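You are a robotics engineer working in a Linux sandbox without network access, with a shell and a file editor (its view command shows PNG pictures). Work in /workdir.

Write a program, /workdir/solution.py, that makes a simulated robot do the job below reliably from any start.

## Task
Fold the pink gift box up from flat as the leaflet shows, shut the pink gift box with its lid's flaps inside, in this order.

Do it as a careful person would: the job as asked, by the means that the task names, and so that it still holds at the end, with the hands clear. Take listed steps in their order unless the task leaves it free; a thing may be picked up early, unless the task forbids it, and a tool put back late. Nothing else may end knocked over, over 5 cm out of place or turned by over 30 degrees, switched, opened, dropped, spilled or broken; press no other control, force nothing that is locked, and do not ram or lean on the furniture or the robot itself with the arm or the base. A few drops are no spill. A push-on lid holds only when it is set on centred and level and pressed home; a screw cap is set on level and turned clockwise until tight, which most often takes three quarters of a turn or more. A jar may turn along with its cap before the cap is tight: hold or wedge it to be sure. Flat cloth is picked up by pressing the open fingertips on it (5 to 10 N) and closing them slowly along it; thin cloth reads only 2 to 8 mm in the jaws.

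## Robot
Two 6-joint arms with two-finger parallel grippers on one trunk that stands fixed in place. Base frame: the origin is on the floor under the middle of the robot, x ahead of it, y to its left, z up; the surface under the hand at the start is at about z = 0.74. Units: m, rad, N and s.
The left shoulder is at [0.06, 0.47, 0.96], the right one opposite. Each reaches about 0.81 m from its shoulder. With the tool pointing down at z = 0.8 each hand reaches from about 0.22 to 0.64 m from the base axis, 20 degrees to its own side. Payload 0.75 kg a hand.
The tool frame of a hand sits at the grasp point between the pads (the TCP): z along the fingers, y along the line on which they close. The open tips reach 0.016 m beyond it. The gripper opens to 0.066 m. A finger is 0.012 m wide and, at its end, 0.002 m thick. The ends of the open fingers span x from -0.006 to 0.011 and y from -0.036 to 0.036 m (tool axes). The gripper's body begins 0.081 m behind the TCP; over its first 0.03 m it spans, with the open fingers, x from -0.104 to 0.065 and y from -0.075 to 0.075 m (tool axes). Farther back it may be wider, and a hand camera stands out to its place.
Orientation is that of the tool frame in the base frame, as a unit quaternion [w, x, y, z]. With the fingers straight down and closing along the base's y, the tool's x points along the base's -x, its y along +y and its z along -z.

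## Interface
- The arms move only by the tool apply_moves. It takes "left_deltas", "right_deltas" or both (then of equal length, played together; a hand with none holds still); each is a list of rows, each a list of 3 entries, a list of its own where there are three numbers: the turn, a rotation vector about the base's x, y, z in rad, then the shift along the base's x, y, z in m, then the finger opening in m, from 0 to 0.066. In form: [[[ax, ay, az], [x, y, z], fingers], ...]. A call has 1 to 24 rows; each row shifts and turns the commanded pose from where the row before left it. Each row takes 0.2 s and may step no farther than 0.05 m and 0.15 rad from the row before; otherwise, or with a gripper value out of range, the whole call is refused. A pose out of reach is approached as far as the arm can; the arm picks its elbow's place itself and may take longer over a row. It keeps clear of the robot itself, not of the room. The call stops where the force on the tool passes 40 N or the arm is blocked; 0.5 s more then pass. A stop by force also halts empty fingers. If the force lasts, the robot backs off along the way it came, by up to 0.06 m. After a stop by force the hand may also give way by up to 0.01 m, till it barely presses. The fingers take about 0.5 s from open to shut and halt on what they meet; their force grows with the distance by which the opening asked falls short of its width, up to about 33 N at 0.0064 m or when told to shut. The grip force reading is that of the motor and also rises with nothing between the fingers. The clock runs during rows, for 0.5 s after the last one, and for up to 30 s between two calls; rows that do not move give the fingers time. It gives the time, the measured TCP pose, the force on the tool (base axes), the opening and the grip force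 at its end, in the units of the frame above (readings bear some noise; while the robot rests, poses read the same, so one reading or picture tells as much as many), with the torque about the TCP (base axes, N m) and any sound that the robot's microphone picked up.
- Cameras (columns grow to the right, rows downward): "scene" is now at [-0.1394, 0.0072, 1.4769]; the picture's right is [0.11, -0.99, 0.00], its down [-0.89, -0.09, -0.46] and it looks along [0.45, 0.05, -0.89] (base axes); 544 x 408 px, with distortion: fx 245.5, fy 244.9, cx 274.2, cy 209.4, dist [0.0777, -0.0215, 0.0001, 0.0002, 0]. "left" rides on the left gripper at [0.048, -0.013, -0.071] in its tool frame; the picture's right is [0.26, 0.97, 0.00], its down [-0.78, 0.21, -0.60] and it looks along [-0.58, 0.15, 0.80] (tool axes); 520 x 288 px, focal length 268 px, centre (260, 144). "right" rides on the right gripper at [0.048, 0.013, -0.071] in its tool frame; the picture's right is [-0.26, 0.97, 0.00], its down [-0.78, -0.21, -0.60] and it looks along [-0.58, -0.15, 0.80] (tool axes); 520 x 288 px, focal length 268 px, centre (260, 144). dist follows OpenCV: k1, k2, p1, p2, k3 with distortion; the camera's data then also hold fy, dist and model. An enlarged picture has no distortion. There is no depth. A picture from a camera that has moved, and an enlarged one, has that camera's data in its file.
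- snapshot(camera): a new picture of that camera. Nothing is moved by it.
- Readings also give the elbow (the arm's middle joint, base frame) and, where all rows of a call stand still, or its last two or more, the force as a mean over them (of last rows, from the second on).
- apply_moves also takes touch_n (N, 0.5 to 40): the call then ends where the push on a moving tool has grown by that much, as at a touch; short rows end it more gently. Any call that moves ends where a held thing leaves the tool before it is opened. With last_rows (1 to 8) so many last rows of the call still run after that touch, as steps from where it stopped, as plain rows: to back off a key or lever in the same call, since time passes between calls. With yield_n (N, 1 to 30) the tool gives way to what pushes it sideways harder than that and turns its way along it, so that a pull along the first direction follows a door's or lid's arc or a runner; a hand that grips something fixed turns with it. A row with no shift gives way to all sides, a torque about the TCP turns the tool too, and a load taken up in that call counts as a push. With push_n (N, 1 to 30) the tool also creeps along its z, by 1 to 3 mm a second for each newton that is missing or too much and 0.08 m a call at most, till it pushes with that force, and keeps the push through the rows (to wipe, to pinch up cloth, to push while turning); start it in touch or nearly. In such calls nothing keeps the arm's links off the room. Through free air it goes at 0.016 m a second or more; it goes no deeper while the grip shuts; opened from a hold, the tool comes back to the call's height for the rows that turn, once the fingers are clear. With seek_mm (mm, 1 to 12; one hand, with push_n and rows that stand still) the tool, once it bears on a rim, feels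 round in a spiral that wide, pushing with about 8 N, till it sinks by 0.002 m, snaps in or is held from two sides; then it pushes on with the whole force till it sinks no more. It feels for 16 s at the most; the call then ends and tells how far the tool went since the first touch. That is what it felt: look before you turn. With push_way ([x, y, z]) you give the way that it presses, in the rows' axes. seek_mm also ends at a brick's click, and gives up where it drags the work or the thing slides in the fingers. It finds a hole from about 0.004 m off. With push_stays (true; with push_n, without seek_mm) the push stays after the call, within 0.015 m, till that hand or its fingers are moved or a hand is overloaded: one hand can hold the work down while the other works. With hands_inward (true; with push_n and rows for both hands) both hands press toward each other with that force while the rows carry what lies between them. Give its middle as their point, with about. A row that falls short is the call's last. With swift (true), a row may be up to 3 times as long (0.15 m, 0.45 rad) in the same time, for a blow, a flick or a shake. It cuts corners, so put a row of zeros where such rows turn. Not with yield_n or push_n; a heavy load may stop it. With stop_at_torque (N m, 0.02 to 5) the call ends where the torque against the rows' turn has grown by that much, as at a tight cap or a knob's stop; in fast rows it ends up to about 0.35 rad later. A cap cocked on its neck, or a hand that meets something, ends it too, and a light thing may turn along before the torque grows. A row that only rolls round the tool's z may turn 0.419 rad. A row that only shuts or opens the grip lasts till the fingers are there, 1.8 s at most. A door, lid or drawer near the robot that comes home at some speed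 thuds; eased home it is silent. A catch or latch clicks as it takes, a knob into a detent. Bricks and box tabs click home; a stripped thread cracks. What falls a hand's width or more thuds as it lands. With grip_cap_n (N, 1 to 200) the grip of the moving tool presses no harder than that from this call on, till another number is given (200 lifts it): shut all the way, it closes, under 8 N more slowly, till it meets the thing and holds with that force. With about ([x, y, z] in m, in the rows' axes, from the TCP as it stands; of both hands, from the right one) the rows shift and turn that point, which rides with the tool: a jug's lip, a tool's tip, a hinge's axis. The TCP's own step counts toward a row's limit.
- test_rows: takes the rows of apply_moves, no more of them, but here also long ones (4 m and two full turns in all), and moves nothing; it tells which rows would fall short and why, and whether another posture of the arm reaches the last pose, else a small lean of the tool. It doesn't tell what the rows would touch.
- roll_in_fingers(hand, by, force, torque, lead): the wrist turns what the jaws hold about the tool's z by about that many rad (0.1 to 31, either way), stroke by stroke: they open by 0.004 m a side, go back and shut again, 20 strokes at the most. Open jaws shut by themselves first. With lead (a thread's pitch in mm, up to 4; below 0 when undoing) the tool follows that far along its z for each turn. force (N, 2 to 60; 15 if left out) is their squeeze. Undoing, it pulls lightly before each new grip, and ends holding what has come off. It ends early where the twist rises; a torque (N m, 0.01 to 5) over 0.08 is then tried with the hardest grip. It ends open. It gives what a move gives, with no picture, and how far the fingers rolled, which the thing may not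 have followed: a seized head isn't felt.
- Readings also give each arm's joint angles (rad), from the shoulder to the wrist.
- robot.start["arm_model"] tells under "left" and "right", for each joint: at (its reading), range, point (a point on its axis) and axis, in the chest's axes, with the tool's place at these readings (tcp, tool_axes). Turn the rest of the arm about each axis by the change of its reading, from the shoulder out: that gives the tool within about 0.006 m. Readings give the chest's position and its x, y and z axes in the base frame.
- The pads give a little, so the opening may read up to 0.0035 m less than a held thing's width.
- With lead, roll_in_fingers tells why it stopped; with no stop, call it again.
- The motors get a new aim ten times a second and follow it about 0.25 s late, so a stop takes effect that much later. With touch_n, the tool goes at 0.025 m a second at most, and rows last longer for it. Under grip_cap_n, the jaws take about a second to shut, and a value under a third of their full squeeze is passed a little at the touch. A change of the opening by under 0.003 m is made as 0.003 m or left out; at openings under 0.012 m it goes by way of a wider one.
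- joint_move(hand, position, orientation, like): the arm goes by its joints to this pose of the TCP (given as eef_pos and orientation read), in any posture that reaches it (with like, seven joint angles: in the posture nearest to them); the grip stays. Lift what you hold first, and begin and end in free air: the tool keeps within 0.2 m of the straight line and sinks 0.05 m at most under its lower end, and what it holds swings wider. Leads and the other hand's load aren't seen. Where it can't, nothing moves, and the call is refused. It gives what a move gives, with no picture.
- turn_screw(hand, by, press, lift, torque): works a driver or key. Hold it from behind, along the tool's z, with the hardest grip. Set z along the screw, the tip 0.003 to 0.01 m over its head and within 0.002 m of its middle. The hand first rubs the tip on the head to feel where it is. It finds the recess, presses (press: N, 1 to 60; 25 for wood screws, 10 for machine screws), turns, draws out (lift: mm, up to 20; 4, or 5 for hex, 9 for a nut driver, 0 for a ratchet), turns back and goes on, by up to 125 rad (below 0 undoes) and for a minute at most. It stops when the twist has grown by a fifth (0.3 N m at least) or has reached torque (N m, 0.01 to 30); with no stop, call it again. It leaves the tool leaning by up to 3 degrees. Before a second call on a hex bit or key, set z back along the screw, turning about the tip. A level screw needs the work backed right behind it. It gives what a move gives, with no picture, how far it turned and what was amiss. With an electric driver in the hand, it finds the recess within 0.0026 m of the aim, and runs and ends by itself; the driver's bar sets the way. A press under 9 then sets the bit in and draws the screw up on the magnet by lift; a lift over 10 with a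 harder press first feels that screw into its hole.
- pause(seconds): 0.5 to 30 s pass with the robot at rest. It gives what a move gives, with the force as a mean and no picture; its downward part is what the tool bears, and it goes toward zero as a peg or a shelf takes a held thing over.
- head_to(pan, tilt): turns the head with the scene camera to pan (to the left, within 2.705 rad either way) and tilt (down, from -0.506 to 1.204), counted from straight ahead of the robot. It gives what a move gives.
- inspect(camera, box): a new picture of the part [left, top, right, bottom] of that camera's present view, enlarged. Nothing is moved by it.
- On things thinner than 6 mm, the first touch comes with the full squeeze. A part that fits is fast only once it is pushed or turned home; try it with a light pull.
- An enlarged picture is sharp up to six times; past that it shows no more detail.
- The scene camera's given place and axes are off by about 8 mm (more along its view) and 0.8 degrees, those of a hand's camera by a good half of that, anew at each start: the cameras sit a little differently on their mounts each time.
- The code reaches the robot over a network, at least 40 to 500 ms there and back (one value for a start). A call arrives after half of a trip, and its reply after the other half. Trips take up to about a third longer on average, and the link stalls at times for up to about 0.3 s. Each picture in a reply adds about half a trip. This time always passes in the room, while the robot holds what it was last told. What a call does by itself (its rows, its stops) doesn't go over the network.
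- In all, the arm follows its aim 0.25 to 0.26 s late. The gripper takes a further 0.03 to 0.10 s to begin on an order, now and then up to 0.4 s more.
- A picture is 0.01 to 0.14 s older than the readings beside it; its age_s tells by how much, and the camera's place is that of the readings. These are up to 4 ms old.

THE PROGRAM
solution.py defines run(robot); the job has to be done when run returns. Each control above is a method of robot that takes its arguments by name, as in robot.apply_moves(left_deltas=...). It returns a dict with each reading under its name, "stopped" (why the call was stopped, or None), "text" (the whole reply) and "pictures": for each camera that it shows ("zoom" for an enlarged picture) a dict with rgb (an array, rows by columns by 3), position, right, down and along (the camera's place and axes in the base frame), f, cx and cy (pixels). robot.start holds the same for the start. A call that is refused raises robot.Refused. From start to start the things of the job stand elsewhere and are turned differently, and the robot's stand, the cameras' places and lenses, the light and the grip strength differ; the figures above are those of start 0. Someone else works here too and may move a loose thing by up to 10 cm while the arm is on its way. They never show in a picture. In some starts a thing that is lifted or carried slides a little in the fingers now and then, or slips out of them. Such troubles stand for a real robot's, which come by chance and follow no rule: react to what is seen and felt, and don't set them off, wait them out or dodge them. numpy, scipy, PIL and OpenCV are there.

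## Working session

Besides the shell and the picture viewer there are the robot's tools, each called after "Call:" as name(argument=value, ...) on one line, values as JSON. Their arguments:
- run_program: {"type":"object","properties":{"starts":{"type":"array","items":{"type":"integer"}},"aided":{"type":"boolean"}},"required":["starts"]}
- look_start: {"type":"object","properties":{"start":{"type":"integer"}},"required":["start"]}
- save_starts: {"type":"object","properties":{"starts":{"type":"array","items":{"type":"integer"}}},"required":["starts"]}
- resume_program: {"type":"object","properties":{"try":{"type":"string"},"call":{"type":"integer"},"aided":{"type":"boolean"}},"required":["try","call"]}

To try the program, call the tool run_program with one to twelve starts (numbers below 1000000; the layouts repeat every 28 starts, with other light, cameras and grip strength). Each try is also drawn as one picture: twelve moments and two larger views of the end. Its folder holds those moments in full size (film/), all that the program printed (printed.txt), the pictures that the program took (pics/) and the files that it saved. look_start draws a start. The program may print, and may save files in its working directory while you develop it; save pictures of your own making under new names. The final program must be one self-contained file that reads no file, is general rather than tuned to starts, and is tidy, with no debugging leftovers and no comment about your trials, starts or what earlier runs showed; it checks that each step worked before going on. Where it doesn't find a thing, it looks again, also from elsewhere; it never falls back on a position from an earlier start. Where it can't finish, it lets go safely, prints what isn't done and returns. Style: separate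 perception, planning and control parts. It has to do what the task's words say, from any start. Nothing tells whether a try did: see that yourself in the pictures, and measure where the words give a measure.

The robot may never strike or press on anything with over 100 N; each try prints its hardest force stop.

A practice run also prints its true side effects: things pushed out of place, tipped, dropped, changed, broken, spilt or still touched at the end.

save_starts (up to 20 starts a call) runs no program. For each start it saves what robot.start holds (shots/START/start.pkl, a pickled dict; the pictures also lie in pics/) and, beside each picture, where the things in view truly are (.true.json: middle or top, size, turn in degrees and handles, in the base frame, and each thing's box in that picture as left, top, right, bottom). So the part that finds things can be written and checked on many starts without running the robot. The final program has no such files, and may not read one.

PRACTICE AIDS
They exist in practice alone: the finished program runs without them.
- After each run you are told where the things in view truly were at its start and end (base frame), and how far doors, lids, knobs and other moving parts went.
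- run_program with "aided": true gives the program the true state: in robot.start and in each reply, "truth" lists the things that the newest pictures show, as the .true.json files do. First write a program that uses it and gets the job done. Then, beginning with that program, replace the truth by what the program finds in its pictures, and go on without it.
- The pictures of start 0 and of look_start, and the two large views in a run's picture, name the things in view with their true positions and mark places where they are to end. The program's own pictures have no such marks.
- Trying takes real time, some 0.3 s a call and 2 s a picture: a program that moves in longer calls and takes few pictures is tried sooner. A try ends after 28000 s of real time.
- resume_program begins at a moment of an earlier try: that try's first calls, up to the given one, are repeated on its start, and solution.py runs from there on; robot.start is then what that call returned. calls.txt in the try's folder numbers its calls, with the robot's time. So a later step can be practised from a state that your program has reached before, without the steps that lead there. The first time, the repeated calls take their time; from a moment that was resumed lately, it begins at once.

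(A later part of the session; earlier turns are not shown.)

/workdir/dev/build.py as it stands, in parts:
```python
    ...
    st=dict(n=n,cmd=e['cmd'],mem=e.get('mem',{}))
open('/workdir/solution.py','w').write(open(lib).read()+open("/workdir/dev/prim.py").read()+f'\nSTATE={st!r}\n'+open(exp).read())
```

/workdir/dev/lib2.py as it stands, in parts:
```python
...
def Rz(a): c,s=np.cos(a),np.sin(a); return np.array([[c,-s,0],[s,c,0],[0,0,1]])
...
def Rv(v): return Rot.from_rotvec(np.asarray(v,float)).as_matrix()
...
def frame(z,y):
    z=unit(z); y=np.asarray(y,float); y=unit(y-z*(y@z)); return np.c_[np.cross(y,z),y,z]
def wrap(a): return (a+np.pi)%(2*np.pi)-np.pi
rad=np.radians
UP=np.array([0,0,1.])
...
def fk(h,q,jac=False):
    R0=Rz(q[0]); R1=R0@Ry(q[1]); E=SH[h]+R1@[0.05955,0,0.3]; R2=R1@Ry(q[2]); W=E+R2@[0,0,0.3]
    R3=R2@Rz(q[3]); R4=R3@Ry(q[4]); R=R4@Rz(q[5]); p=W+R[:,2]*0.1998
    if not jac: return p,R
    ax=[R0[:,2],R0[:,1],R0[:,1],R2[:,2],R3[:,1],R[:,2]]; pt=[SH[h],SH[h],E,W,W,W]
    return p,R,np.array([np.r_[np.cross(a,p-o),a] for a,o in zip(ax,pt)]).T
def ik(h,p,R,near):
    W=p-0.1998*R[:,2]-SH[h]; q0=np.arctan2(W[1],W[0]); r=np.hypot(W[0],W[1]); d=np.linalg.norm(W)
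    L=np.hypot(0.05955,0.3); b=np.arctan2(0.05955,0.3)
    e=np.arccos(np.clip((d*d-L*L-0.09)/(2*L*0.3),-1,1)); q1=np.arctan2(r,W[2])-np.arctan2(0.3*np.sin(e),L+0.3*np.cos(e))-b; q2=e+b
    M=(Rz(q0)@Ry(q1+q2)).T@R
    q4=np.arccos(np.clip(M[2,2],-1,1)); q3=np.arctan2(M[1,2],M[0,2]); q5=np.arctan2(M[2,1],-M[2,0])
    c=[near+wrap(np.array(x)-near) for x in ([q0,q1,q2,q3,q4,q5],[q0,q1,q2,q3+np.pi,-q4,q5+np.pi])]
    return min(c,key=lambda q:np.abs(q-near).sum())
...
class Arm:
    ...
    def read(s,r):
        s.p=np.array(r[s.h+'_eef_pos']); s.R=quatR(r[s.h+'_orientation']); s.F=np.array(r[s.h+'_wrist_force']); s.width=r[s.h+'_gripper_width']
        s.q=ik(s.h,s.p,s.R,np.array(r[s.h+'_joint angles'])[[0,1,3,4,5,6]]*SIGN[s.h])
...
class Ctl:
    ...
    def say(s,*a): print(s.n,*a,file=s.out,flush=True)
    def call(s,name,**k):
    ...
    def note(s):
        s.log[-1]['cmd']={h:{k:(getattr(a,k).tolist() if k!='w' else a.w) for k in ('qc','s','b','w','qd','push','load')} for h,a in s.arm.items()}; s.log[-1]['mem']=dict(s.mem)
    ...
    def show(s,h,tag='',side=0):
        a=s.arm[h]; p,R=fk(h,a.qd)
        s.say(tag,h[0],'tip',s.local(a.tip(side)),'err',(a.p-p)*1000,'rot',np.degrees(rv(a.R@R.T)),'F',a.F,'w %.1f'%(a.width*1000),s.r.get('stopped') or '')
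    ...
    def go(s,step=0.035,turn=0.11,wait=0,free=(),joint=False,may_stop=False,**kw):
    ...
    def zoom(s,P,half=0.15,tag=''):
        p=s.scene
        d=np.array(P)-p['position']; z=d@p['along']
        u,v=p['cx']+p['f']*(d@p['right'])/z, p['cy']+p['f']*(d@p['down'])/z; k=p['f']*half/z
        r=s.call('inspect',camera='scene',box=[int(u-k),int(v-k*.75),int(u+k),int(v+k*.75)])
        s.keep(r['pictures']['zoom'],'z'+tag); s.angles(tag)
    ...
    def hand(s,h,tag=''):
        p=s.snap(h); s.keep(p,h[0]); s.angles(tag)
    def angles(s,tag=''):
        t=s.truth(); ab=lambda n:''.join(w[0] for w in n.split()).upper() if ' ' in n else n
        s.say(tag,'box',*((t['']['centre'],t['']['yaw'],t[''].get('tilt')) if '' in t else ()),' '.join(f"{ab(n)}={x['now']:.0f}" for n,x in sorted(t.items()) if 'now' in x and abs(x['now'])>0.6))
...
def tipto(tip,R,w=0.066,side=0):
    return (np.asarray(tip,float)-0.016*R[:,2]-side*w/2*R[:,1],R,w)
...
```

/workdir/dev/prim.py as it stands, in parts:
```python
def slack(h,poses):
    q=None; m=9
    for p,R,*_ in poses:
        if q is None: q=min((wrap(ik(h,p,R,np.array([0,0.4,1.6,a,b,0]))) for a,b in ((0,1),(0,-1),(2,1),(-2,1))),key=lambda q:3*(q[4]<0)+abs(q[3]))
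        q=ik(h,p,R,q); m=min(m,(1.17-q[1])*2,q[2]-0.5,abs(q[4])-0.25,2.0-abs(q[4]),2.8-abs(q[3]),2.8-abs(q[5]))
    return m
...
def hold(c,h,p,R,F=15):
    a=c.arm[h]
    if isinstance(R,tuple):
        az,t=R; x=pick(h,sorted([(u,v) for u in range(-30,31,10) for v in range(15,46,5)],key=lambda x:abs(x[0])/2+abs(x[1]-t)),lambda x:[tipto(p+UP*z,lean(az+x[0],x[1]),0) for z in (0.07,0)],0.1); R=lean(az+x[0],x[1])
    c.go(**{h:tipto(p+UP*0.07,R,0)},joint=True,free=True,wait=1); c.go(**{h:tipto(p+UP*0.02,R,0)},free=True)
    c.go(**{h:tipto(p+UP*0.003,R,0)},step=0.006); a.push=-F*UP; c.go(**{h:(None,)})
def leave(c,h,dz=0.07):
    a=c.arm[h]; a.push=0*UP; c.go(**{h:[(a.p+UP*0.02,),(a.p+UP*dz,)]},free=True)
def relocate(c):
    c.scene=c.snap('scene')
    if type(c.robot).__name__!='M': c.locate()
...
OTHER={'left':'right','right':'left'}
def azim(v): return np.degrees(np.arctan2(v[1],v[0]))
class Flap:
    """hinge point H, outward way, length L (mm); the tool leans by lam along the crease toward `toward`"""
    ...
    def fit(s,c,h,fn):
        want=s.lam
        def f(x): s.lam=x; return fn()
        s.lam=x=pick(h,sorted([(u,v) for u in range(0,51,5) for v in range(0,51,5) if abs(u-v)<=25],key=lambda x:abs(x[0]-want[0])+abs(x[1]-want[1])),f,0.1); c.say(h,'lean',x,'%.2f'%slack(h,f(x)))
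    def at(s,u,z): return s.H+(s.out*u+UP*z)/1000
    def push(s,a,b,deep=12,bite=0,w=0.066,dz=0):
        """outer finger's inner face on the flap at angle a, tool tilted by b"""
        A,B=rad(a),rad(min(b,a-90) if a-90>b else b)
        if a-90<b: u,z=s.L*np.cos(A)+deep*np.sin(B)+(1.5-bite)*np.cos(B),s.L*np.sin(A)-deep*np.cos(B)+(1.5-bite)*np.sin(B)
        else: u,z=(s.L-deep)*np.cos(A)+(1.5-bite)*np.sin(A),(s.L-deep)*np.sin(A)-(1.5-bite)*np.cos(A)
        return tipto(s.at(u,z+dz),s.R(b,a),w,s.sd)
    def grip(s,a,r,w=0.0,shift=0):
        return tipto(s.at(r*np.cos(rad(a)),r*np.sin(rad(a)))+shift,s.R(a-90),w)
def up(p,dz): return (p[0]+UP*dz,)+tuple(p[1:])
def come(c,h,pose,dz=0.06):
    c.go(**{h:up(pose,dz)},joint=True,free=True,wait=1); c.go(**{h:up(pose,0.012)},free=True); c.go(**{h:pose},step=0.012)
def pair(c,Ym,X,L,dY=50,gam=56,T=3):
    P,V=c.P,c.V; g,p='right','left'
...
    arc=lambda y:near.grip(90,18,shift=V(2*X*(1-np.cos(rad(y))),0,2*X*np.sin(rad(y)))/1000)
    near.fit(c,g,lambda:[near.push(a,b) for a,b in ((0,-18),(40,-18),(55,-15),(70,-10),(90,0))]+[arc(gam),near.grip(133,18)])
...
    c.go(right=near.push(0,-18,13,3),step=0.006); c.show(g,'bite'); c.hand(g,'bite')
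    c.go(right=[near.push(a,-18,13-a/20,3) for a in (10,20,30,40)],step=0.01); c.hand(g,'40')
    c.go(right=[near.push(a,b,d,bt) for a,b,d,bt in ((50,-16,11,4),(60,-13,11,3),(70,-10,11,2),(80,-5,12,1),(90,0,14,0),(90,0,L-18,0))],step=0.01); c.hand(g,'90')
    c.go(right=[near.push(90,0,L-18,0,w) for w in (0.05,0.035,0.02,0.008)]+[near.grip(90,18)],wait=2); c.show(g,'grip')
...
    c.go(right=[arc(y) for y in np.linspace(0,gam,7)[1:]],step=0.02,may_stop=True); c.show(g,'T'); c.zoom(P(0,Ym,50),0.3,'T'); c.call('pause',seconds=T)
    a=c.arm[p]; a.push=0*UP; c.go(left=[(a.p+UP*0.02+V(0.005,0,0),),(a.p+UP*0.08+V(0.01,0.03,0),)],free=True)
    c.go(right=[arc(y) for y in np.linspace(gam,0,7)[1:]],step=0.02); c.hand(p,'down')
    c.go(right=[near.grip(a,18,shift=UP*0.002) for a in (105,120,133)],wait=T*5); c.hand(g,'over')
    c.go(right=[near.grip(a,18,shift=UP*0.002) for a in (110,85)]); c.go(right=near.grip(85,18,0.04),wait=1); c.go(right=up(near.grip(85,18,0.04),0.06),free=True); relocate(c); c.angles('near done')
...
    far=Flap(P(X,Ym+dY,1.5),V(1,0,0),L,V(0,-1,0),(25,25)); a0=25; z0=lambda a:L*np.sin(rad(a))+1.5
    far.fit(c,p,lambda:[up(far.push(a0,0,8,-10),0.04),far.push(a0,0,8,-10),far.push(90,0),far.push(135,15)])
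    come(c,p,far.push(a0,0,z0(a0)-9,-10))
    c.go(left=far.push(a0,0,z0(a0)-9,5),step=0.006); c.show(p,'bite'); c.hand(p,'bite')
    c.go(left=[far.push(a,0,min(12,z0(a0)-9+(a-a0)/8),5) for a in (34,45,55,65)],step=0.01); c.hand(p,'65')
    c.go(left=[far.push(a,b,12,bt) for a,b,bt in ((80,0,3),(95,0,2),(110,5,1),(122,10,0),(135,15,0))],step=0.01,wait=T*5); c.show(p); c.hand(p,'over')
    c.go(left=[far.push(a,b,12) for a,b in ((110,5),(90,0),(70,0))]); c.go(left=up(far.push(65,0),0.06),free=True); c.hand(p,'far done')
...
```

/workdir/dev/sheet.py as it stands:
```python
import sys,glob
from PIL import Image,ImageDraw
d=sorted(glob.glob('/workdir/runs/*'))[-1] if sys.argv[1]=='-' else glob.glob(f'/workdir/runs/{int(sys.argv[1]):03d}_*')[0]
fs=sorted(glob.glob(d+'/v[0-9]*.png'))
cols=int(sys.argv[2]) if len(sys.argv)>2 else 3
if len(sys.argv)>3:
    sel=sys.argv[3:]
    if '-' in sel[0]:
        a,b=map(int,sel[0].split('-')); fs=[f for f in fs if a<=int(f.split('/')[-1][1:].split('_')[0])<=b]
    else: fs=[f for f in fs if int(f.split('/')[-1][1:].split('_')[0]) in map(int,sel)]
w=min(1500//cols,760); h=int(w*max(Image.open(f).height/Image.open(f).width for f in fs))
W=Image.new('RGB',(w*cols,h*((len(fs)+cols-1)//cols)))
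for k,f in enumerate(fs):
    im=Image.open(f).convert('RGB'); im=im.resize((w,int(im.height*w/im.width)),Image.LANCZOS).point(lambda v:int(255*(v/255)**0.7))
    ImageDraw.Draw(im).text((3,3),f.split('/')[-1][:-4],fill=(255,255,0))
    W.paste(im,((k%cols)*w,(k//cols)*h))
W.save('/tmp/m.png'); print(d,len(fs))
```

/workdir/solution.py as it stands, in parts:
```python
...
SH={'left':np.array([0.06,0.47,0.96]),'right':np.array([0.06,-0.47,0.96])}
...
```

```bash
cd /workdir; python3 - <<'E'
s=open('dev/prim.py').read()
s=s[:s.index('def pair(')]
s+='''
def carry(c,h,goal,lift=0.003):
    """move the box, which hand h grips, to the pose goal"""
    B=c.mem['box']; p,R=fk(h,c.arm[h].qd); T=Rz(goal[2]-B[2]); q=np.r_[goal[:2],0]+T@(p-np.r_[B[:2],0])
    c.go(**{h:[(p+UP*lift,),(q+UP*lift,T@R),(q,)]},step=0.02,turn=0.08,free=True,wait=1); c.mem['box']=list(goal); c.note()
def take(c,h,f,L):
    c.go(**{h:[f.push(a,b,d,bt) for a,b,d,bt in ((70,min(0,f.b/2),10,3),(80,min(0,f.b/4),10,3),(90,0,10,3),(105,0,10,3),(120,0,10,3))]},step=0.01); c.hand(h,'120')
    c.go(**{h:[f.push(95,0,12,0),f.push(90,0,L-18,-2)]},step=0.012); c.hand(h,'90')
    c.go(**{h:[f.push(90,0,L-18,0,w) for w in (0.05,0.035,0.02,0.008)]+[f.grip(90,18)]},wait=3); c.show(h,'grip')
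def overbend(c,h,f,T,top=135):
    c.go(**{h:[f.grip(a,18,shift=UP*0.002) for a in (105,120,top)]},wait=T*5); c.hand(h,'over'); c.go(**{h:[f.grip(a,18,shift=UP*0.002) for a in (110,85)]})
def letgo(c,h,w=0.035,dz=0.06):
    p,R=fk(h,c.arm[h].qd); c.go(**{h:(p,R,w)},wait=2); c.go(**{h:(p+UP*dz,)},free=True)
def pair(c,Ym,X,L,dY=50,gam=56,T=3,goal=None):
    P,V=c.P,c.V; g,p='right','left'
    hold(c,p,P(15,Ym+dY,3),(azim(V(0,-1,0)),33),13)
    near=Flap(P(-X,Ym-dY,1.5),V(-1,0,0),L,V(0,1,0),(15,20)); near.b=-18
    arc=lambda y:near.grip(90,18,shift=V(2*X*(1-np.cos(rad(y))),0,2*X*np.sin(rad(y)))/1000)
    near.fit(c,g,lambda:[near.push(a,b) for a,b in ((0,-18),(40,-18),(55,-15),(70,-10),(90,0),(120,0))]+[arc(gam),near.grip(133,18)])
    come(c,g,near.push(0,-18,13,-10))
    c.go(right=[near.push(0,-18,13,3)]+[near.push(a,-18,13-a/20,3) for a in (10,20,30,40,50,60)],step=0.007); c.hand(g,'60')
    take(c,g,near,L)
    leave(c,p); hold(c,p,P(X+L*0.55,Ym+dY-10,3),(azim(V(0,-1,0)),30),12)
    c.go(right=[arc(y) for y in np.linspace(0,gam,7)[1:]],step=0.02,may_stop=True); c.show(g,'T'); c.zoom(P(0,Ym,50),0.3,'T'); c.call('pause',seconds=T)
    a=c.arm[p]; a.push=0*UP; c.go(left=[(a.p+UP*0.02+V(0.005,0,0),),(a.p+UP*0.08+V(0.01,0.03,0),)],free=True)
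    c.go(right=[arc(y) for y in np.linspace(gam,0,7)[1:]],step=0.02)
    overbend(c,g,near,T); letgo(c,g); relocate(c); c.angles('near done')
    hold(c,g,P(-15,Ym-dY,3),(azim(V(0,1,0)),33),13)
    far=Flap(P(X,Ym+dY,1.5),V(1,0,0),L,V(0,-1,0),(25,25)); far.b=0; a0=25; z0=lambda a:L*np.sin(rad(a))+1.5
    far.fit(c,p,lambda:[up(far.push(a0,0,8,-10),0.04),far.push(a0,0,8,-10),far.push(90,0),far.push(120,0),far.grip(135,18)])
    come(c,p,far.push(a0,0,z0(a0)-9,-10))
    c.go(left=[far.push(a,0,min(10,z0(a0)-9),4) for a in (a0,34,43,52,60)],step=0.007); c.hand(p,'60')
    take(c,p,far,L); leave(c,g); overbend(c,p,far,T)
    if goal: carry(c,p,goal)
    letgo(c,p); relocate(c); c.angles('far done')
def ear(c,h,sx,top=155,r=34,z=22,T=2,goal=None):
    P,V=c.P,c.V; sy=-1 if h=='right' else 1; sg=[1]
    def pose(al,w=0.0,dz=0,o=0):
        d=V(-sx*np.sin(rad(al)),sy*np.cos(rad(al)),0); n=V(sx*np.cos(rad(al)),sy*np.sin(rad(al)),0)
        return tipto(P(sx*91.5,sy*73.2,z+dz)+(d*r+n*o)/1000,frame(-UP,n*sg[0]),w)
    def f(x): sg[0]=x; return [pose(0,dz=50,o=7)]+[pose(al) for al in np.linspace(0,top,6)]
    x=max((1,-1),key=lambda x:min(0.1,slack(h,f(x)))+0.01*(f(x)[3][1][:,0]@V(0,-sy,0))); c.say('ear',x,'%.2f'%slack(h,f(x))); f(x)
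    p=pose(0,0.05,o=7); q=wrap(min((ik(h,p[0],p[1],np.array([0,.4,1.6,0,1,0])),),key=lambda q:0))
    come(c,h,p,0.045); c.go(**{h:[pose(0,0.025,o=4),pose(0)]},wait=3); c.hand(h,'grip')
    c.go(**{h:[pose(al,dz=3) for al in np.linspace(0,top,9)]},turn=0.14,wait=T*5); c.show(h); c.hand(h,'over')
    c.go(**{h:[pose(al,dz=2) for al in (130,105,85)]},turn=0.14)
    if goal: leave(c,OTHER[h]); carry(c,h,goal)
    letgo(c,h,0.03,0.05); c.hand(h,'off')
'''
open('dev/prim.py','w').write(s)
E
cat > dev/e15.py <<'E'
def main(c):
    P,V=c.P,c.V
    pair(c,0,91.5,43.3,goal=(0.395,0.055,0)); c.say(c.mem['box'])
    hold(c,'right',P(0,-140,3),(azim(V(0,1,0)),25),13); ear(c,'left',1); ear(c,'left',-1,goal=(0.395,-0.055,0)); relocate(c); c.say(c.mem['box'])
    hold(c,'left',P(0,150,3),(azim(V(0,-1,0)),25),13); ear(c,'right',1); ear(c,'right',-1); leave(c,'left'); c.zoom(P(0,0,0),0.25)
E
dev/b e15 24 20;  grep -E "lean|ear " /tmp/mock/out.txt
```

```text
ok 39 lines t=153 {'left': [0.591, 0.304], 'right': [0.561, 0.452]} near singular: []
25 right lean (10, 20) 0.22
51 near done box [0.42, 0.007, 0.742] 1.0 0 
55 left lean (25, 15) 0.13
77 ear 1 0.46
89 ear 1 0.31
108 ear -1 0.46
120 ear -1 0.31
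```

Call:
resume_program(try="runs/024_start0", call=20, aided=true)

```text
start 0: the program ran to its end; ended at 172 s after 90 calls; force stops 0; side effects: gift box lid is still touched; picture: runs/026_start0/film.png
truly, at the start (base frame, m): pink gift box middle [0.471, 0.002, 0.741], turned -1.0 degrees; pink gift box left front ear middle [0.356, -0.096, 0.741], turned to -0.0 degrees (shut 90.0, open 0.0); pink gift box inner wall middle [0.468, -0.146, 0.741], turned to 0.0 degrees (shut 90.0, open 0.0); pink gift box wall top middle [0.468, -0.122, 0.741], turned to -0.0 degrees (shut 90.0, open 0.0); pink gift box left back ear middle [0.36, 0.102, 0.741], turned to 0.0 degrees (shut 90.0, open 0.0); pink gift box front wall middle [0.469, -0.097, 0.741], turned to -0.0 degrees (shut 90.0, open 0.0); pink gift box left lid wing middle [0.372, 0.198, 0.741], turned to 0.0 degrees (shut 90.0, open 0.0); pink gift box left side middle [0.358, 0.004, 0.741], turned to 0.0 degrees (shut 90.0, open 0.0); pink gift box back wall middle [0.473, 0.1, 0.741], turned to -0.0 degrees (shut 90.0, open 0.0); pink gift box lid middle [0.475, 0.193, 0.741], turned to 0.0 degrees (shut 90.0, open 0.0); pink gift box right front ear middle [0.582, -0.101, 0.741], turned to -0.0 degrees (shut 90.0, open 0.0); pink gift box lid flap middle [0.477, 0.281, 0.741], turned to 0.0 degrees (shut 90.0, open 0.0); pink gift box right side middle [0.584, -0.001, 0.741], turned to 0.0 degrees (shut 90.0, open 0.0); pink gift box right back ear middle [0.586, 0.097, 0.741], turned to 0.0 degrees (shut 90.0, open 0.0); pink gift box right lid wing middle [0.579, 0.193, 0.741], turned to 0.0 degrees (shut 90.0, open 0.0); leaflet middle [0.743, -0.09, 0.873], turned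 -89.0 degrees
truly, at the end (base frame, m): pink gift box middle [0.426, -0.025, 0.742], turned 23.0 degrees; pink gift box lid middle [0.352, 0.152, 0.741], turned to 0.1 degrees (shut 90.0, open 0.0); pink gift box back wall middle [0.388, 0.066, 0.741], turned to 0.0 degrees (shut 90.0, open 0.0); pink gift box left front ear middle [0.375, -0.155, 0.763], turned to -0.6 degrees (shut 90.0, open 0.0); pink gift box left side middle [0.336, -0.062, 0.763], turned to 76.9 degrees (shut 90.0, open 0.0); pink gift box left back ear middle [0.328, 0.019, 0.768], turned to 79.9 degrees (shut 90.0, open 0.0); pink gift box left lid wing middle [0.256, 0.115, 0.742], turned to 0.2 degrees (shut 90.0, open 0.0); pink gift box front wall middle [0.463, -0.116, 0.742], turned to -0.3 degrees (shut 90.0, open 0.0); pink gift box right back ear middle [0.465, 0.073, 0.769], turned to 85.3 degrees (shut 90.0, open 0.0); pink gift box right lid wing middle [0.446, 0.194, 0.744], turned to 10.4 degrees (shut 90.0, open 0.0); pink gift box wall top middle [0.473, -0.139, 0.742], turned to -0.1 degrees (shut 90.0, open 0.0); pink gift box lid flap middle [0.318, 0.233, 0.742], turned to 0.3 degrees (shut 90.0, open 0.0); pink gift box inner wall middle [0.482, -0.161, 0.742], turned to 0.3 degrees (shut 90.0, open 0.0); pink gift box right front ear middle [0.554, -0.08, 0.762], turned to -0.4 degrees (shut 90.0, open 0.0); pink gift box right side middle [0.515, 0.012, 0.762], turned to 74.3 degrees (shut 90.0, open 0.0); leaflet middle [0.743, -0.09, 0.873], turned -89.0 degrees
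truly, parts that move: pink gift box left front ear turns from 90 (shut) to 0 (open) degrees: -0 at the start, -0.6 to 0.9 on the way, -0.6 at the end; pink gift box inner wall turns from 90 (shut) to 0 (open) degrees: 0 at the start, 0 to 1.3 on the way, 0.3 at the end; pink gift box wall top turns from 90 (shut) to 0 (open) degrees: -0 at the start, -0.3 to 0.7 on the way, -0.1 at the end; pink gift box left back ear turns from 90 (shut) to 0 (open) degrees: 0 at the start, -0.6 to 140.5 on the way, 79.9 at the end; pink gift box front wall turns from 90 (shut) to 0 (open) degrees: -0 at the start, -2.2 to 1.6 on the way, -0.3 at the end; pink gift box left lid wing turns from 90 (shut) to 0 (open) degrees: 0 at the start, 0 to 0.2 on the way, 0.2 at the end; pink gift box left side turns from 90 (shut) to 0 (open) degrees: 0 at the start, 0 to 134.7 on the way, 76.9 at the end; pink gift box back wall turns from 90 (shut) to 0 (open) degrees: -0 at the start, -1.2 to 5.5 on the way, 0 at the end
```

```bash
cd /workdir; dev/o; python3 dev/sheet.py - 4
```

```text
25 right lean (10, 20) 0.22
30 60 box [0.422, 0.006, 0.741] 1.0 0 LS=42 RBE=1
32 120 box [0.422, 0.006, 0.741] 1.0 0 LS=92 RBE=1
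34 90 box [0.422, 0.006, 0.741] 1.0 0 LS=70 RBE=1
35 grip r tip [-88.9 -49.1 14.7] err [2.6 1.3 -4.7] rot [-1.2 0.2 -0.7] F [11.8 14.3 -6.5] w 2.0 
41 T r tip [-17.9 -49.5 163.4] err [-6.8 1.1 -7.6] rot [-2.4 1.3 -0.5] F [-16. -15. 1.1] w 2.0 
42 T box [0.457, 0.006, 0.817] 2.0 52 BW=6 LBE=4 LFE=1 LS=41 lid=12 RBE=1 RLW=23 RS=48
47 over box [0.422, 0.0, 0.741] 2.0 0 LS=135 RBE=1 RLW=10 RS=25
51 near done box [0.414, 0.007, 0.742] 3.0 0 FW=1 LS=77 RBE=1 RLW=10 RS=25
55 left lean (25, 20) 0.10
60 60 box [0.413, 0.009, 0.742] 5.0 0 FW=1 LS=77 RBE=1 RLW=10 RS=54
62 120 box [0.412, 0.01, 0.741] 5.0 0 FW=1 LS=77 RBE=1 RLW=10 RS=100
64 90 box [0.412, 0.01, 0.741] 5.0 0 FW=1 LS=77 RBE=1 RLW=10 RS=75
65 grip l tip [93.9 45.8 25.7] err [2.5 -3.8 6.1] rot [-1.2 -0.2 0.8] F [-14.2 11. 6.9] w 2.0 
68 over box [0.382, 0.006, 0.741] -4.0 0 LS=76 RBE=-1 RLW=10 RS=132
73 far done box [0.396, 0.057, 0.741] 0.0 0 FW=1 LS=76 RBE=-1 RLW=10 RS=74
73 [0.396, 0.057, 0.008753733865170152]
77 ear 1 0.47
82 grip box [0.399, 0.058, 0.742] 0.0 1 FW=-2 IW=1 LS=76 RLW=10 RS=94
84 l tip [86.6 52.1 23.7] err [8.6 9.3 -1.3] rot [1.6 -2.8 -2.7] F [-12.8 15.3 2.4] w 2.4 
85 over box [0.404, 0.057, 0.742] -2.0 0 LS=76 RBE=150 RLW=10 RS=91
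89 off box [0.399, 0.058, 0.742] 0.0 0 FW=-1 LS=76 RBE=85 RLW=10 RS=74
89 ear 1 0.31
94 grip box [0.395, 0.058, 0.741] 1.0 0 LBE=3 LS=88 RBE=85 RLW=10 RS=74
96 l tip [-69.1 55.1 22.6] err [8.7 13.1 -2.4] rot [-1.1 3. 7.] F [-8.1 16.4 15.1] w 3.2 
97 over box [0.401, 0.056, 0.741] 0.0 0 LBE=140 LS=87 RBE=85 RLW=10 RS=74
103 off box [0.424, -0.023, 0.742] 22.0 0 LBE=80 LS=77 RBE=85 RLW=10 RS=74
104 [0.424, -0.023, 0.39323735411450417]
108 ear -1 -0.35
108 ValueError: right unreachable [556.1 -84.3 823.] [0.7 1.3 0.2 0. 1.7 -1.3]
110 box [0.426, -0.025, 0.742] 23.0 0 LBE=80 LS=77 RBE=85 RLW=10 RS=74
/workdir/runs/026_start0 16
```

```bash
cd /workdir; cat > dev/t8.py <<'E'
import sys; sys.path.insert(0,'/workdir')
from solution import *
np.set_printoptions(precision=2)
for xc in (0.36,0.37,0.38,0.39,0.40):
  o=[]
  for yc in (-0.015,0,0.015):
    r=[]
    for al in (-1,0,45,90,120,155):
        d=np.array([-np.sin(rad(al)),np.cos(rad(al)),0]); p=np.array([xc+0.0915,yc+0.0732,0.74+0.025+0.2158+(0.045 if al<0 else 0)])+d*0.034
        r.append(np.linalg.norm(p-SH['left']))
    o.append(np.round(r,3).tolist())
  print(xc,o[0],o[1])
E
python3 dev/t8.py
```

```text
0.36 [0.548, 0.544, 0.535, 0.546, 0.562, 0.582] [0.538, 0.534, 0.524, 0.534, 0.55, 0.571]
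0.37 [0.556, 0.552, 0.542, 0.552, 0.568, 0.588] [0.546, 0.542, 0.531, 0.541, 0.557, 0.577]
0.38 [0.563, 0.559, 0.549, 0.559, 0.575, 0.595] [0.553, 0.549, 0.538, 0.548, 0.564, 0.584]
0.39 [0.57, 0.566, 0.556, 0.566, 0.581, 0.602] [0.56, 0.557, 0.545, 0.555, 0.57, 0.591]
0.4 [0.578, 0.574, 0.563, 0.573, 0.588, 0.609] [0.568, 0.564, 0.553, 0.562, 0.577, 0.598]
```

```bash
cd /workdir; cat >> dev/prim.py <<'E'
def wallgrip(c,h,X,Y,L,lam=20,r=18):
    P,V=c.P,c.V; f=Flap(P(X,Y,1.5),V(np.sign(X),0,0),L,V(0,1 if h=='right' else -1,0),(lam,lam))
    o=f.out*0.006; f.fit(c,h,lambda:[up(f.grip(90,r,shift=o),0.05),f.grip(90,r)])
    come(c,h,f.grip(90,r,0.05,o),0.045); c.go(**{h:[f.grip(90,r,0.025,o/2),f.grip(90,r)]},wait=3); c.show(h,'wall')
def front(c,X0=-10,lift=0.065):
    P,V=c.P,c.V; h='right'; g='left'
    f=Flap(P(X0,-76.6,1.5),V(0,-1,0),91,V(1,0,0),(0,0)); p0,R0=fk(g,c.arm[g].qd)
    inner=lambda y,z,b,w=0.0:tipto(f.at(-y,z-1.5),f.R(b),w,-f.sd)
    tilt=lambda k:(p0+UP*lift*k+V(0.183-np.sqrt(0.183**2-(lift*k)**2),0,0),)
    come(c,h,inner(-110,15,-52),0.05); c.go(left=[tilt(0.5),tilt(1)],step=0.02); c.hand(h,'lifted')
    c.go(right=inner(-73,15,-52),step=0.015); c.go(right=[inner(-71,30,-52),inner(-66,42,-50)],left=[tilt(0.6),tilt(0)],step=0.012); c.hand(h,'down')
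    c.go(right=[inner(-74*np.cos(rad(a)),74*np.sin(rad(a)),b) for a,b in ((45,-50),(60,-45),(75,-40),(90,-35))],step=0.015); c.hand(h,'90')
    def over(ph,b,w=None,rho=30):
        y,z=3+rho*np.sin(rad(ph))+1.5*-np.cos(rad(ph)),45+rho*np.cos(rad(ph))+1.5*np.sin(rad(ph))
        return inner(y,z,b,(y+1.5)/np.cos(rad(b))/1000 if w is None else w)
    c.go(right=[over(25,-30,0.02),over(50,-25,0.045),over(70,-25,0.055),over(90,-25,0.055)],step=0.012); c.hand(h,'flat'); c.zoom(P(0,-50,20),0.17)
    c.go(right=[over(105,-25),over(120,-20),over(135,-13)],step=0.007); c.hand(h,'135'); c.show(h)
    c.go(right=[over(150,-6),over(165,0),over(180,0,rho=26)],step=0.007,wait=2); c.hand(h,'180'); c.show(h)
    c.go(right=(None,None,0),wait=4); c.hand(h,'shut'); c.show(h)
E
cat > dev/e16.py <<'E'
def main(c):
    P,V=c.P,c.V
    letgo(c,'left',0.03,0.05); leave(c,'right'); relocate(c); wallgrip(c,'left',-91.5,0,43); carry(c,'left',(0.385,-0.04,0)); letgo(c,'left'); relocate(c); c.say(c.mem['box'])
    hold(c,'left',P(0,150,3),(azim(V(0,-1,0)),25),13); ear(c,'right',1); ear(c,'right',-1); leave(c,'left'); relocate(c); c.say(c.mem['box'])
    wallgrip(c,'left',-91.5,30,43,25); front(c); letgo(c,'right'); letgo(c,'left'); c.zoom(P(0,-20,20),0.17)
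E
dev/b e16 26 98;  grep -E "lean|ear " /tmp/mock/out.txt; sed -n 95,100p runs/026_start0/calls.txt | cut -c1-100
```

```text
ok 28 lines t=84 {'left': [0.498, 0.482], 'right': [0.573, 0.612]} near singular: []
103 left lean (20, 20) 0.26
115 ear -1 0.44
127 ear -1 0.27
141 left lean (25, 25) 0.24
95 149.3 s apply_moves
96 152.3 s apply_moves
97 152.6 s snapshot
98 155.6 s apply_moves
99 157.2 s apply_moves
100 159.8 s apply_moves
```

Call:
resume_program(try="runs/026_start0", call=98, aided=true)

```text
start 0: the program ran to its end; ended at 192 s after 25 calls; force stops 0; side effects: gift box lid is still touched; gift box right front ear is still touched; picture: runs/027_start0/film.png
truly, at the start (base frame, m): pink gift box middle [0.471, 0.002, 0.741], turned -1.0 degrees; pink gift box left front ear middle [0.356, -0.096, 0.741], turned to -0.0 degrees (shut 90.0, open 0.0); pink gift box inner wall middle [0.468, -0.146, 0.741], turned to 0.0 degrees (shut 90.0, open 0.0); pink gift box wall top middle [0.468, -0.122, 0.741], turned to -0.0 degrees (shut 90.0, open 0.0); pink gift box left back ear middle [0.36, 0.102, 0.741], turned to 0.0 degrees (shut 90.0, open 0.0); pink gift box front wall middle [0.469, -0.097, 0.741], turned to -0.0 degrees (shut 90.0, open 0.0); pink gift box left lid wing middle [0.372, 0.198, 0.741], turned to 0.0 degrees (shut 90.0, open 0.0); pink gift box left side middle [0.358, 0.004, 0.741], turned to 0.0 degrees (shut 90.0, open 0.0); pink gift box back wall middle [0.473, 0.1, 0.741], turned to -0.0 degrees (shut 90.0, open 0.0); pink gift box lid middle [0.475, 0.193, 0.741], turned to 0.0 degrees (shut 90.0, open 0.0); pink gift box right front ear middle [0.582, -0.101, 0.741], turned to -0.0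 degrees (shut 90.0, open 0.0); pink gift box lid flap middle [0.477, 0.281, 0.741], turned to 0.0 degrees (shut 90.0, open 0.0); pink gift box right side middle [0.584, -0.001, 0.741], turned to 0.0 degrees (shut 90.0, open 0.0); pink gift box right back ear middle [0.586, 0.097, 0.741], turned to 0.0 degrees (shut 90.0, open 0.0); pink gift box right lid wing middle [0.579, 0.193, 0.741], turned to 0.0 degrees (shut 90.0, open 0.0); leaflet middle [0.743, -0.09, 0.873], turned -89.0 degrees
truly, at the end (base frame, m): pink gift box middle [0.402, -0.041, 0.741], turned 4.0 degrees; pink gift box right front ear middle [0.469, -0.108, 0.762], turned to 94.3 degrees (shut 90.0, open 0.0); pink gift box lid middle [0.39, 0.15, 0.741], turned to 0.0 degrees (shut 90.0, open 0.0); pink gift box back wall middle [0.396, 0.057, 0.741], turned to -0.0 degrees (shut 90.0, open 0.0); pink gift box front wall middle [0.408, -0.139, 0.742], turned to 0.0 degrees (shut 90.0, open 0.0); pink gift box wall top middle [0.409, -0.164, 0.742], turned to -0.2 degrees (shut 90.0, open 0.0); pink gift box right side middle [0.492, -0.035, 0.763], turned to 92.3 degrees (shut 90.0, open 0.0); pink gift box inner wall middle [0.411, -0.188, 0.742], turned to 0.2 degrees (shut 90.0, open 0.0); pink gift box left back ear middle [0.324, 0.032, 0.768], turned to 79.8 degrees (shut 90.0, open 0.0); pink gift box right back ear middle [0.463, 0.038, 0.762], turned to 85.2 degrees (shut 90.0, open 0.0); pink gift box left lid wing middle [0.287, 0.147, 0.742], turned to 0.2 degrees (shut 90.0, open 0.0); pink gift box right lid wing middle [0.492, 0.159, 0.744], turned to 10.4 degrees (shut 90.0, open 0.0); pink gift box lid flap middle [0.384, 0.239, 0.742], turned to 0.4 degrees (shut 90.0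, open 0.0); pink gift box left front ear middle [0.311, -0.147, 0.762], turned to -0.5 degrees (shut 90.0, open 0.0); pink gift box left side middle [0.305, -0.047, 0.763], turned to 76.8 degrees (shut 90.0, open 0.0); leaflet middle [0.743, -0.09, 0.873], turned -89.0 degrees
truly, parts that move: pink gift box left front ear turns from 90 (shut) to 0 (open) degrees: -0 at the start, -0.6 to 0.9 on the way, -0.5 at the end; pink gift box inner wall turns from 90 (shut) to 0 (open) degrees: 0 at the start, 0 to 1.3 on the way, 0.2 at the end; pink gift box wall top turns from 90 (shut) to 0 (open) degrees: -0 at the start, -0.3 to 0.7 on the way, -0.2 at the end; pink gift box left back ear turns from 90 (shut) to 0 (open) degrees: 0 at the start, -0.6 to 140.5 on the way, 79.8 at the end; pink gift box front wall turns from 90 (shut) to 0 (open) degrees: -0 at the start, -2.2 to 1.6 on the way, 0 at the end; pink gift box left lid wing turns from 90 (shut) to 0 (open) degrees: 0 at the start, 0 to 0.2 on the way, 0.2 at the end; pink gift box left side turns from 90 (shut) to 0 (open) degrees: 0 at the start, 0 to 134.7 on the way, 76.8 at the end; pink gift box back wall turns from 90 (shut) to 0 (open) degrees: -0 at the start, -2 to 5.5 on the way, -0 at the end
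```

```bash
cd /workdir; dev/o; python3 dev/sheet.py - 4 145-200
```

```text
103 left lean (20, 20) 0.27
107 wall l tip [-90.3 -1. 19.6] err [1.1 -0.9 0.1] rot [-0.4 -0.3 0.3] F [-4.5 5.3 2.8] w 1.8 
111 [0.383, -0.047, -0.00600656619723231]
115 ear -1 0.50
120 grip box [0.384, -0.048, 0.742] 0.0 0 BW=-2 LBE=80 LS=77 lid=2 RBE=85 RFE=-1 RLW=10 RS=89
121 !! stopped in row 24 (right hand): the arm was blocked; the commanded pose is now the measured one
121 ValueError: stopped
123 box [0.402, -0.041, 0.741] 4.0 0 LBE=80 LS=77 RBE=85 RFE=94 RLW=10 RS=92Traceback (most recent call last):
  File "/workdir/dev/sheet.py", line 11, in <module>
    w=min(1500//cols,760); h=int(w*max(Image.open(f).height/Image.open(f).width for f in fs))
                                   ~~~^^^^^^^^^^^^^^^^^^^^^^^^^^^^^^^^^^^^^^^^^^^^^^^^^^^^^^
ValueError: max() iterable argument is empty
```

```bash
cd /workdir; python3 - <<'E'
import pickle,numpy as np
np.set_printoptions(precision=2,suppress=True)
for run,ns,h in (('027',(119,121),'right'),('026',(81,83,84,93,95,96),'left')):
  for e in pickle.load(open(f'runs/{run}_start0/log.pkl','rb')):
    if e['n'] in ns: r=e['r']; print(e['n'],np.array(r[h+'_joint angles']),np.array(e['cmd'][h]['qd']),r[h+'_wrist_force'],r[h+'_moment'],r[h+'_eef_pos'],len(e['args'].get(h+'_deltas',[])))
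    if e['n']==121 and run=='027': print(e['r']['text'][:400])
E
```

```text
119 [ 0.65  0.81  0.    1.27 -0.01  1.05 -0.91] [ 0.65  0.81  1.27  0.    1.06 -0.91] [13.0, 8.4, 0.5] [-0.31, 0.2, -0.06] [0.4749, -0.1556, 0.7748] 5
121 [ 0.77  0.89  0.    1.12 -0.07  1.14  1.44] [ 0.77  0.89  1.12 -0.07  1.14  1.44] [9.5, 8.7, 1.3] [-0.15, 0.12, 0.52] [0.4548, -0.1018, 0.7734] 24
t: 191.3
left_eef_pos: [0.3923, 0.1163, 0.7632]
left_orientation: [0.159, 0.683, 0.697, -0.15]
left_wrist_force: [2.3, 0.1, 3.8]
left_moment: [0.12, 0.11, -0.06]
left_gripper_width: 0.0
left_finger_force: 25.9
left_joint angles: [0.684, 0.63, 0.0, 1.782, 0.686, 0.532, -1.431]
left_elbow: [0.2341, 0.3281, 1.1671]
right_eef_pos: [0.4548, -0.1018, 0.7734]
right_orientation: [0.024, 0.313, 0.949, -0.0
81 [ 0.62  0.82  0.    1.24 -0.    1.06 -0.94] [-0.62  0.82  1.24  0.    1.08  0.94] [13.7, -10.4, 0.5] [0.26, 0.23, 0.07] [0.4892, 0.1618, 0.7802] 5
83 [ 0.73  0.9   0.    1.09 -0.05  1.13  1.76] [-0.73  0.93  1.02  0.    1.19 -1.87] [-13.2, 17.1, 3.4] [-0.15, 0.0, -0.26] [0.4778, 0.1113, 0.7801] 24
84 [ 0.73  0.92  0.    1.05 -0.06  1.16  1.85] [-0.73  0.93  1.02  0.    1.19 -1.87] [-12.8, 15.3, 2.4] [-0.08, 0.07, -0.53] [0.4814, 0.1094, 0.7797] 11
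93 [0.9  0.47 0.   1.93 0.01 0.74 2.46] [-0.9   0.47  1.93  0.    0.74 -2.48] [-8.7, 10.1, 8.2] [-0.39, -0.12, -0.13] [0.3036, 0.1615, 0.7781] 5
95 [ 0.9   0.61  0.    1.66  0.07  0.88 -0.03] [-0.96  0.61  1.65  0.    0.88  0.16] [-8.5, 18.0, 16.8] [0.13, 0.45, 0.89] [0.3291, 0.1129, 0.7781] 24
96 [ 0.91  0.61  0.    1.66  0.07  0.89 -0.14] [-0.96  0.61  1.65  0.    0.88  0.16] [-8.1, 16.4, 15.1] [0.35, 0.46, 0.85] [0.3272, 0.1118, 0.7786] 11
```

View /workdir/runs/027_start0/v123_z.png

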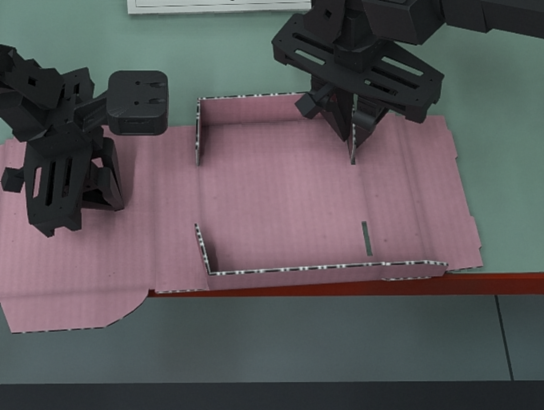

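```bash
cd /workdir; python3 - <<'E'
s=open('dev/prim.py').read()
s=s.replace('''        return tipto(P(sx*91.5,sy*73.2,z+dz)+(d*r+n*o)/1000,frame(-UP,n*sg[0]),w)''','''        T=Rv(V(0,sx,0)*rad(9*np.sin(rad(al))**0.7))
        return tipto(P(sx*91.5,sy*73.2,dz)+T@(UP*z+d*r+n*o)/1000,T@frame(-UP,n*sg[0]),w)''')
s=s.replace("c.go(**{h:[pose(al,dz=3) for al in np.linspace(0,top,9)]},turn=0.14,wait=T*5)","c.go(**{h:[pose(al,dz=4) for al in np.linspace(0,top,9)]},turn=0.13,wait=T*5,may_stop=True)")
open('dev/prim.py','w').write(s)
E
cat > dev/e16.py <<'E'
def main(c):
    P,V=c.P,c.V
    ear(c,'right',1); ear(c,'right',-1); leave(c,'left'); relocate(c); c.say(c.mem['box'])
    wallgrip(c,'left',-91.5,30,43,25); front(c); letgo(c,'right'); letgo(c,'left'); c.zoom(P(0,-20,20),0.17)
E
dev/b e16 27 115
```

```text
ok 25 lines t=65 {'left': [0.471, 0.493], 'right': [0.555, 0.488]} near singular: []
```

Call:
resume_program(try="runs/027_start0", call=115, aided=true)

```text
start 0: the program ran to its end; ended at 268 s after 55 calls; force stops 0; side effects: none; picture: runs/028_start0/film.png
truly, at the start (base frame, m): pink gift box middle [0.471, 0.002, 0.741], turned -1.0 degrees; pink gift box left front ear middle [0.356, -0.096, 0.741], turned to -0.0 degrees (shut 90.0, open 0.0); pink gift box inner wall middle [0.468, -0.146, 0.741], turned to 0.0 degrees (shut 90.0, open 0.0); pink gift box wall top middle [0.468, -0.122, 0.741], turned to -0.0 degrees (shut 90.0, open 0.0); pink gift box left back ear middle [0.36, 0.102, 0.741], turned to 0.0 degrees (shut 90.0, open 0.0); pink gift box front wall middle [0.469, -0.097, 0.741], turned to -0.0 degrees (shut 90.0, open 0.0); pink gift box left lid wing middle [0.372, 0.198, 0.741], turned to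 0.0 degrees (shut 90.0, open 0.0); pink gift box left side middle [0.358, 0.004, 0.741], turned to 0.0 degrees (shut 90.0, open 0.0); pink gift box back wall middle [0.473, 0.1, 0.741], turned to -0.0 degrees (shut 90.0, open 0.0); pink gift box lid middle [0.475, 0.193, 0.741], turned to 0.0 degrees (shut 90.0, open 0.0); pink gift box right front ear middle [0.582, -0.101, 0.741], turned to -0.0 degrees (shut 90.0, open 0.0); pink gift box lid flap middle [0.477, 0.281, 0.741], turned to 0.0 degrees (shut 90.0, open 0.0); pink gift box right side middle [0.584, -0.001, 0.741], turned to 0.0 degrees (shut 90.0, open 0.0); pink gift box right back ear middle [0.586, 0.097, 0.741], turned to 0.0 degrees (shut 90.0, open 0.0); pink gift box right lid wing middle [0.579, 0.193, 0.741], turned to 0.0 degrees (shut 90.0, open 0.0); leaflet middle [0.743, -0.09, 0.873], turned -89.0 degrees
truly, at the end (base frame, m): pink gift box middle [0.38, -0.047, 0.741], turned 1.0 degrees; pink gift box inner wall middle [0.382, -0.144, 0.801], turned to 9.0 degrees (shut 90.0, open 0.0); pink gift box wall top middle [0.382, -0.151, 0.778], turned to 49.3 degrees (shut 90.0, open 0.0); pink gift box left side middle [0.284, -0.048, 0.763], turned to 77.1 degrees (shut 90.0, open 0.0); pink gift box front wall middle [0.382, -0.138, 0.758], turned to 49.3 degrees (shut 90.0, open 0.0); pink gift box left back ear middle [0.306, 0.029, 0.768], turned to 79.7 degrees (shut 90.0, open 0.0); pink gift box right front ear middle [0.453, -0.121, 0.769], turned to 85.5 degrees (shut 90.0, open 0.0); pink gift box left front ear middle [0.312, -0.122, 0.768], turned to 87.3 degrees (shut 90.0, open 0.0); pink gift box right side middle [0.478, -0.046, 0.762], turned to 74.5 degrees (shut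 90.0, open 0.0); pink gift box back wall middle [0.379, 0.051, 0.741], turned to 0.0 degrees (shut 90.0, open 0.0); pink gift box right back ear middle [0.453, 0.029, 0.769], turned to 85.1 degrees (shut 90.0, open 0.0); pink gift box left lid wing middle [0.274, 0.146, 0.742], turned to 0.2 degrees (shut 90.0, open 0.0); pink gift box lid middle [0.378, 0.144, 0.741], turned to -0.0 degrees (shut 90.0, open 0.0); pink gift box lid flap middle [0.376, 0.233, 0.742], turned to 0.4 degrees (shut 90.0, open 0.0); leaflet middle [0.743, -0.09, 0.873], turned -89.0 degrees
truly, parts that move: pink gift box left front ear turns from 90 (shut) to 0 (open) degrees: -0 at the start, -0.6 to 154.9 on the way, 87.3 at the end; pink gift box inner wall turns from 90 (shut) to 0 (open) degrees: 0 at the start, 0 to 21.4 on the way, 9 at the end; pink gift box wall top turns from 90 (shut) to 0 (open) degrees: -0 at the start, -0.3 to 87.3 on the way, 49.3 at the end; pink gift box left back ear turns from 90 (shut) to 0 (open) degrees: 0 at the start, 0 to 87.2 on the way, 79.7 at the end; pink gift box front wall turns from 90 (shut) to 0 (open) degrees: -0 at the start, -0 to 90.3 on the way, 49.3 at the end; pink gift box left lid wing turns from 90 (shut) to 0 (open) degrees: 0 at the start, 0 to 0.2 on the way, 0.2 at the end; pink gift box left side turns from 90 (shut) to 0 (open) degrees: 0 at the start, 0 to 90.9 on the way, 77.1 at the end; pink gift box back wall turns from 90 (shut) to 0 (open) degrees: -0 at the start, -2.6 to 3.7 on the way, 0 at the end
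```

```bash
cd /workdir; dev/o; python3 dev/sheet.py - 4 145-200
```

```text
116 ear -1 0.37
121 grip box [0.385, -0.048, 0.742] 0.0 0 BW=-2 LBE=80 LS=77 lid=1 RBE=85 RS=89
123 r tip [74.6 -28. 26.9] err [-5.1 14.5 -0.2] rot [-0. -2.5 2.1] F [-10.7 -6.1 3.6] w 2.0 
124 over box [0.387, -0.048, 0.746] 1.0 4 BW=4 LBE=80 LS=77 RBE=85 RFE=152 RS=89
128 off box [0.388, -0.048, 0.742] 1.0 0 LBE=80 LS=77 RBE=85 RFE=84 RS=74
128 ear -1 0.27
133 grip box [0.384, -0.049, 0.742] 0.0 0 LBE=80 LFE=2 LS=90 RBE=85 RS=74
135 r tip [-81.4 -32.7 30.1] err [-2.1 8.8 2.9] rot [3.3 0.8 -0.1] F [-1.8 2.2 -0.3] w 2.0 
136 over box [0.381, -0.053, 0.746] 0.0 1 BW=-2 LBE=80 LFE=155 LS=85 lid=4 RBE=85 RFE=84 RS=74
140 off box [0.381, -0.053, 0.742] 0.0 0 BW=-1 LBE=80 LFE=84 LS=77 lid=1 RBE=85 RFE=84 RS=74
142 [0.381, -0.051, 0.006006566197232372]
142 left lean (25, 25) 0.25
146 wall l tip [-91.6 27.4 19.7] err [-0.2 -2.6 0.2] rot [-0.1 -0.6 -0.5] F [-6.8 8.8 1.7] w 1.8 
151 lifted box [0.39, -0.051, 0.778] 1.0 20 LBE=80 LFE=84 LS=67 RBE=85 RFE=84 RLW=10 RS=74
154 down box [0.385, -0.046, 0.749] 2.0 1 BW=-1 FW=27 IW=7 LBE=80 LFE=84 LS=88 RBE=85 RLW=10 RS=74 WT=8
156 90 box [0.385, -0.044, 0.743] 3.0 1 FW=80 IW=5 LBE=80 LFE=88 LS=87 RBE=85 RLW=10 RS=74 WT=6
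158 flat box [0.386, -0.041, 0.742] 3.0 0 FW=90 IW=13 LBE=80 LFE=92 LS=88 RBE=85 RLW=10 RS=82 WT=69
159 box [0.386, -0.041, 0.741] 3.0 0 FW=90 IW=13 LBE=80 LFE=92 LS=88 RBE=85 RLW=10 RS=83 WT=69
161 135 box [0.386, -0.041, 0.741] 3.0 0 FW=88 IW=14 LBE=80 LFE=94 LS=89 RBE=85 RLW=10 RS=92 WT=87
161 r tip [-6.6 -49.1 41.9] err [2.9 15. 20.] rot [2.3 -1.8 0.5] F [-12.9 -10. 25.4] w 30.0 
163 180 box [0.386, -0.041, 0.741] 3.0 0 FW=88 IW=16 LBE=80 LFE=94 LS=89 RBE=85 RLW=10 RS=92 WT=87
163 r tip [-9.5 -47.9 43.8] err [-0.5 26.2 24.7] rot [3.8 -2.9 1.] F [2.7 12.3 15.] w 28.8 
165 shut box [0.386, -0.042, 0.741] 3.0 0 FW=87 IW=21 LBE=80 LFE=93 LS=88 RBE=85 RLW=10 RS=92 WT=85
165 r tip [-9.3 -50.2 43.1] err [-0.3 24. 24.1] rot [3.4 -2.9 0.8] F [-0.9 6.7 14.6] w 25.8 
166 !! right hand : row 1 (row 1: the arm can't take that pose from this posture; short by 0.0 m and 0.052 rad)
170 box [0.38, -0.047, 0.741] 1.0 0 FW=49 IW=9 LBE=80 LFE=87 LS=77 RBE=85 RFE=86 RLW=10 RS=74 WT=49
/workdir/runs/028_start0 9
```

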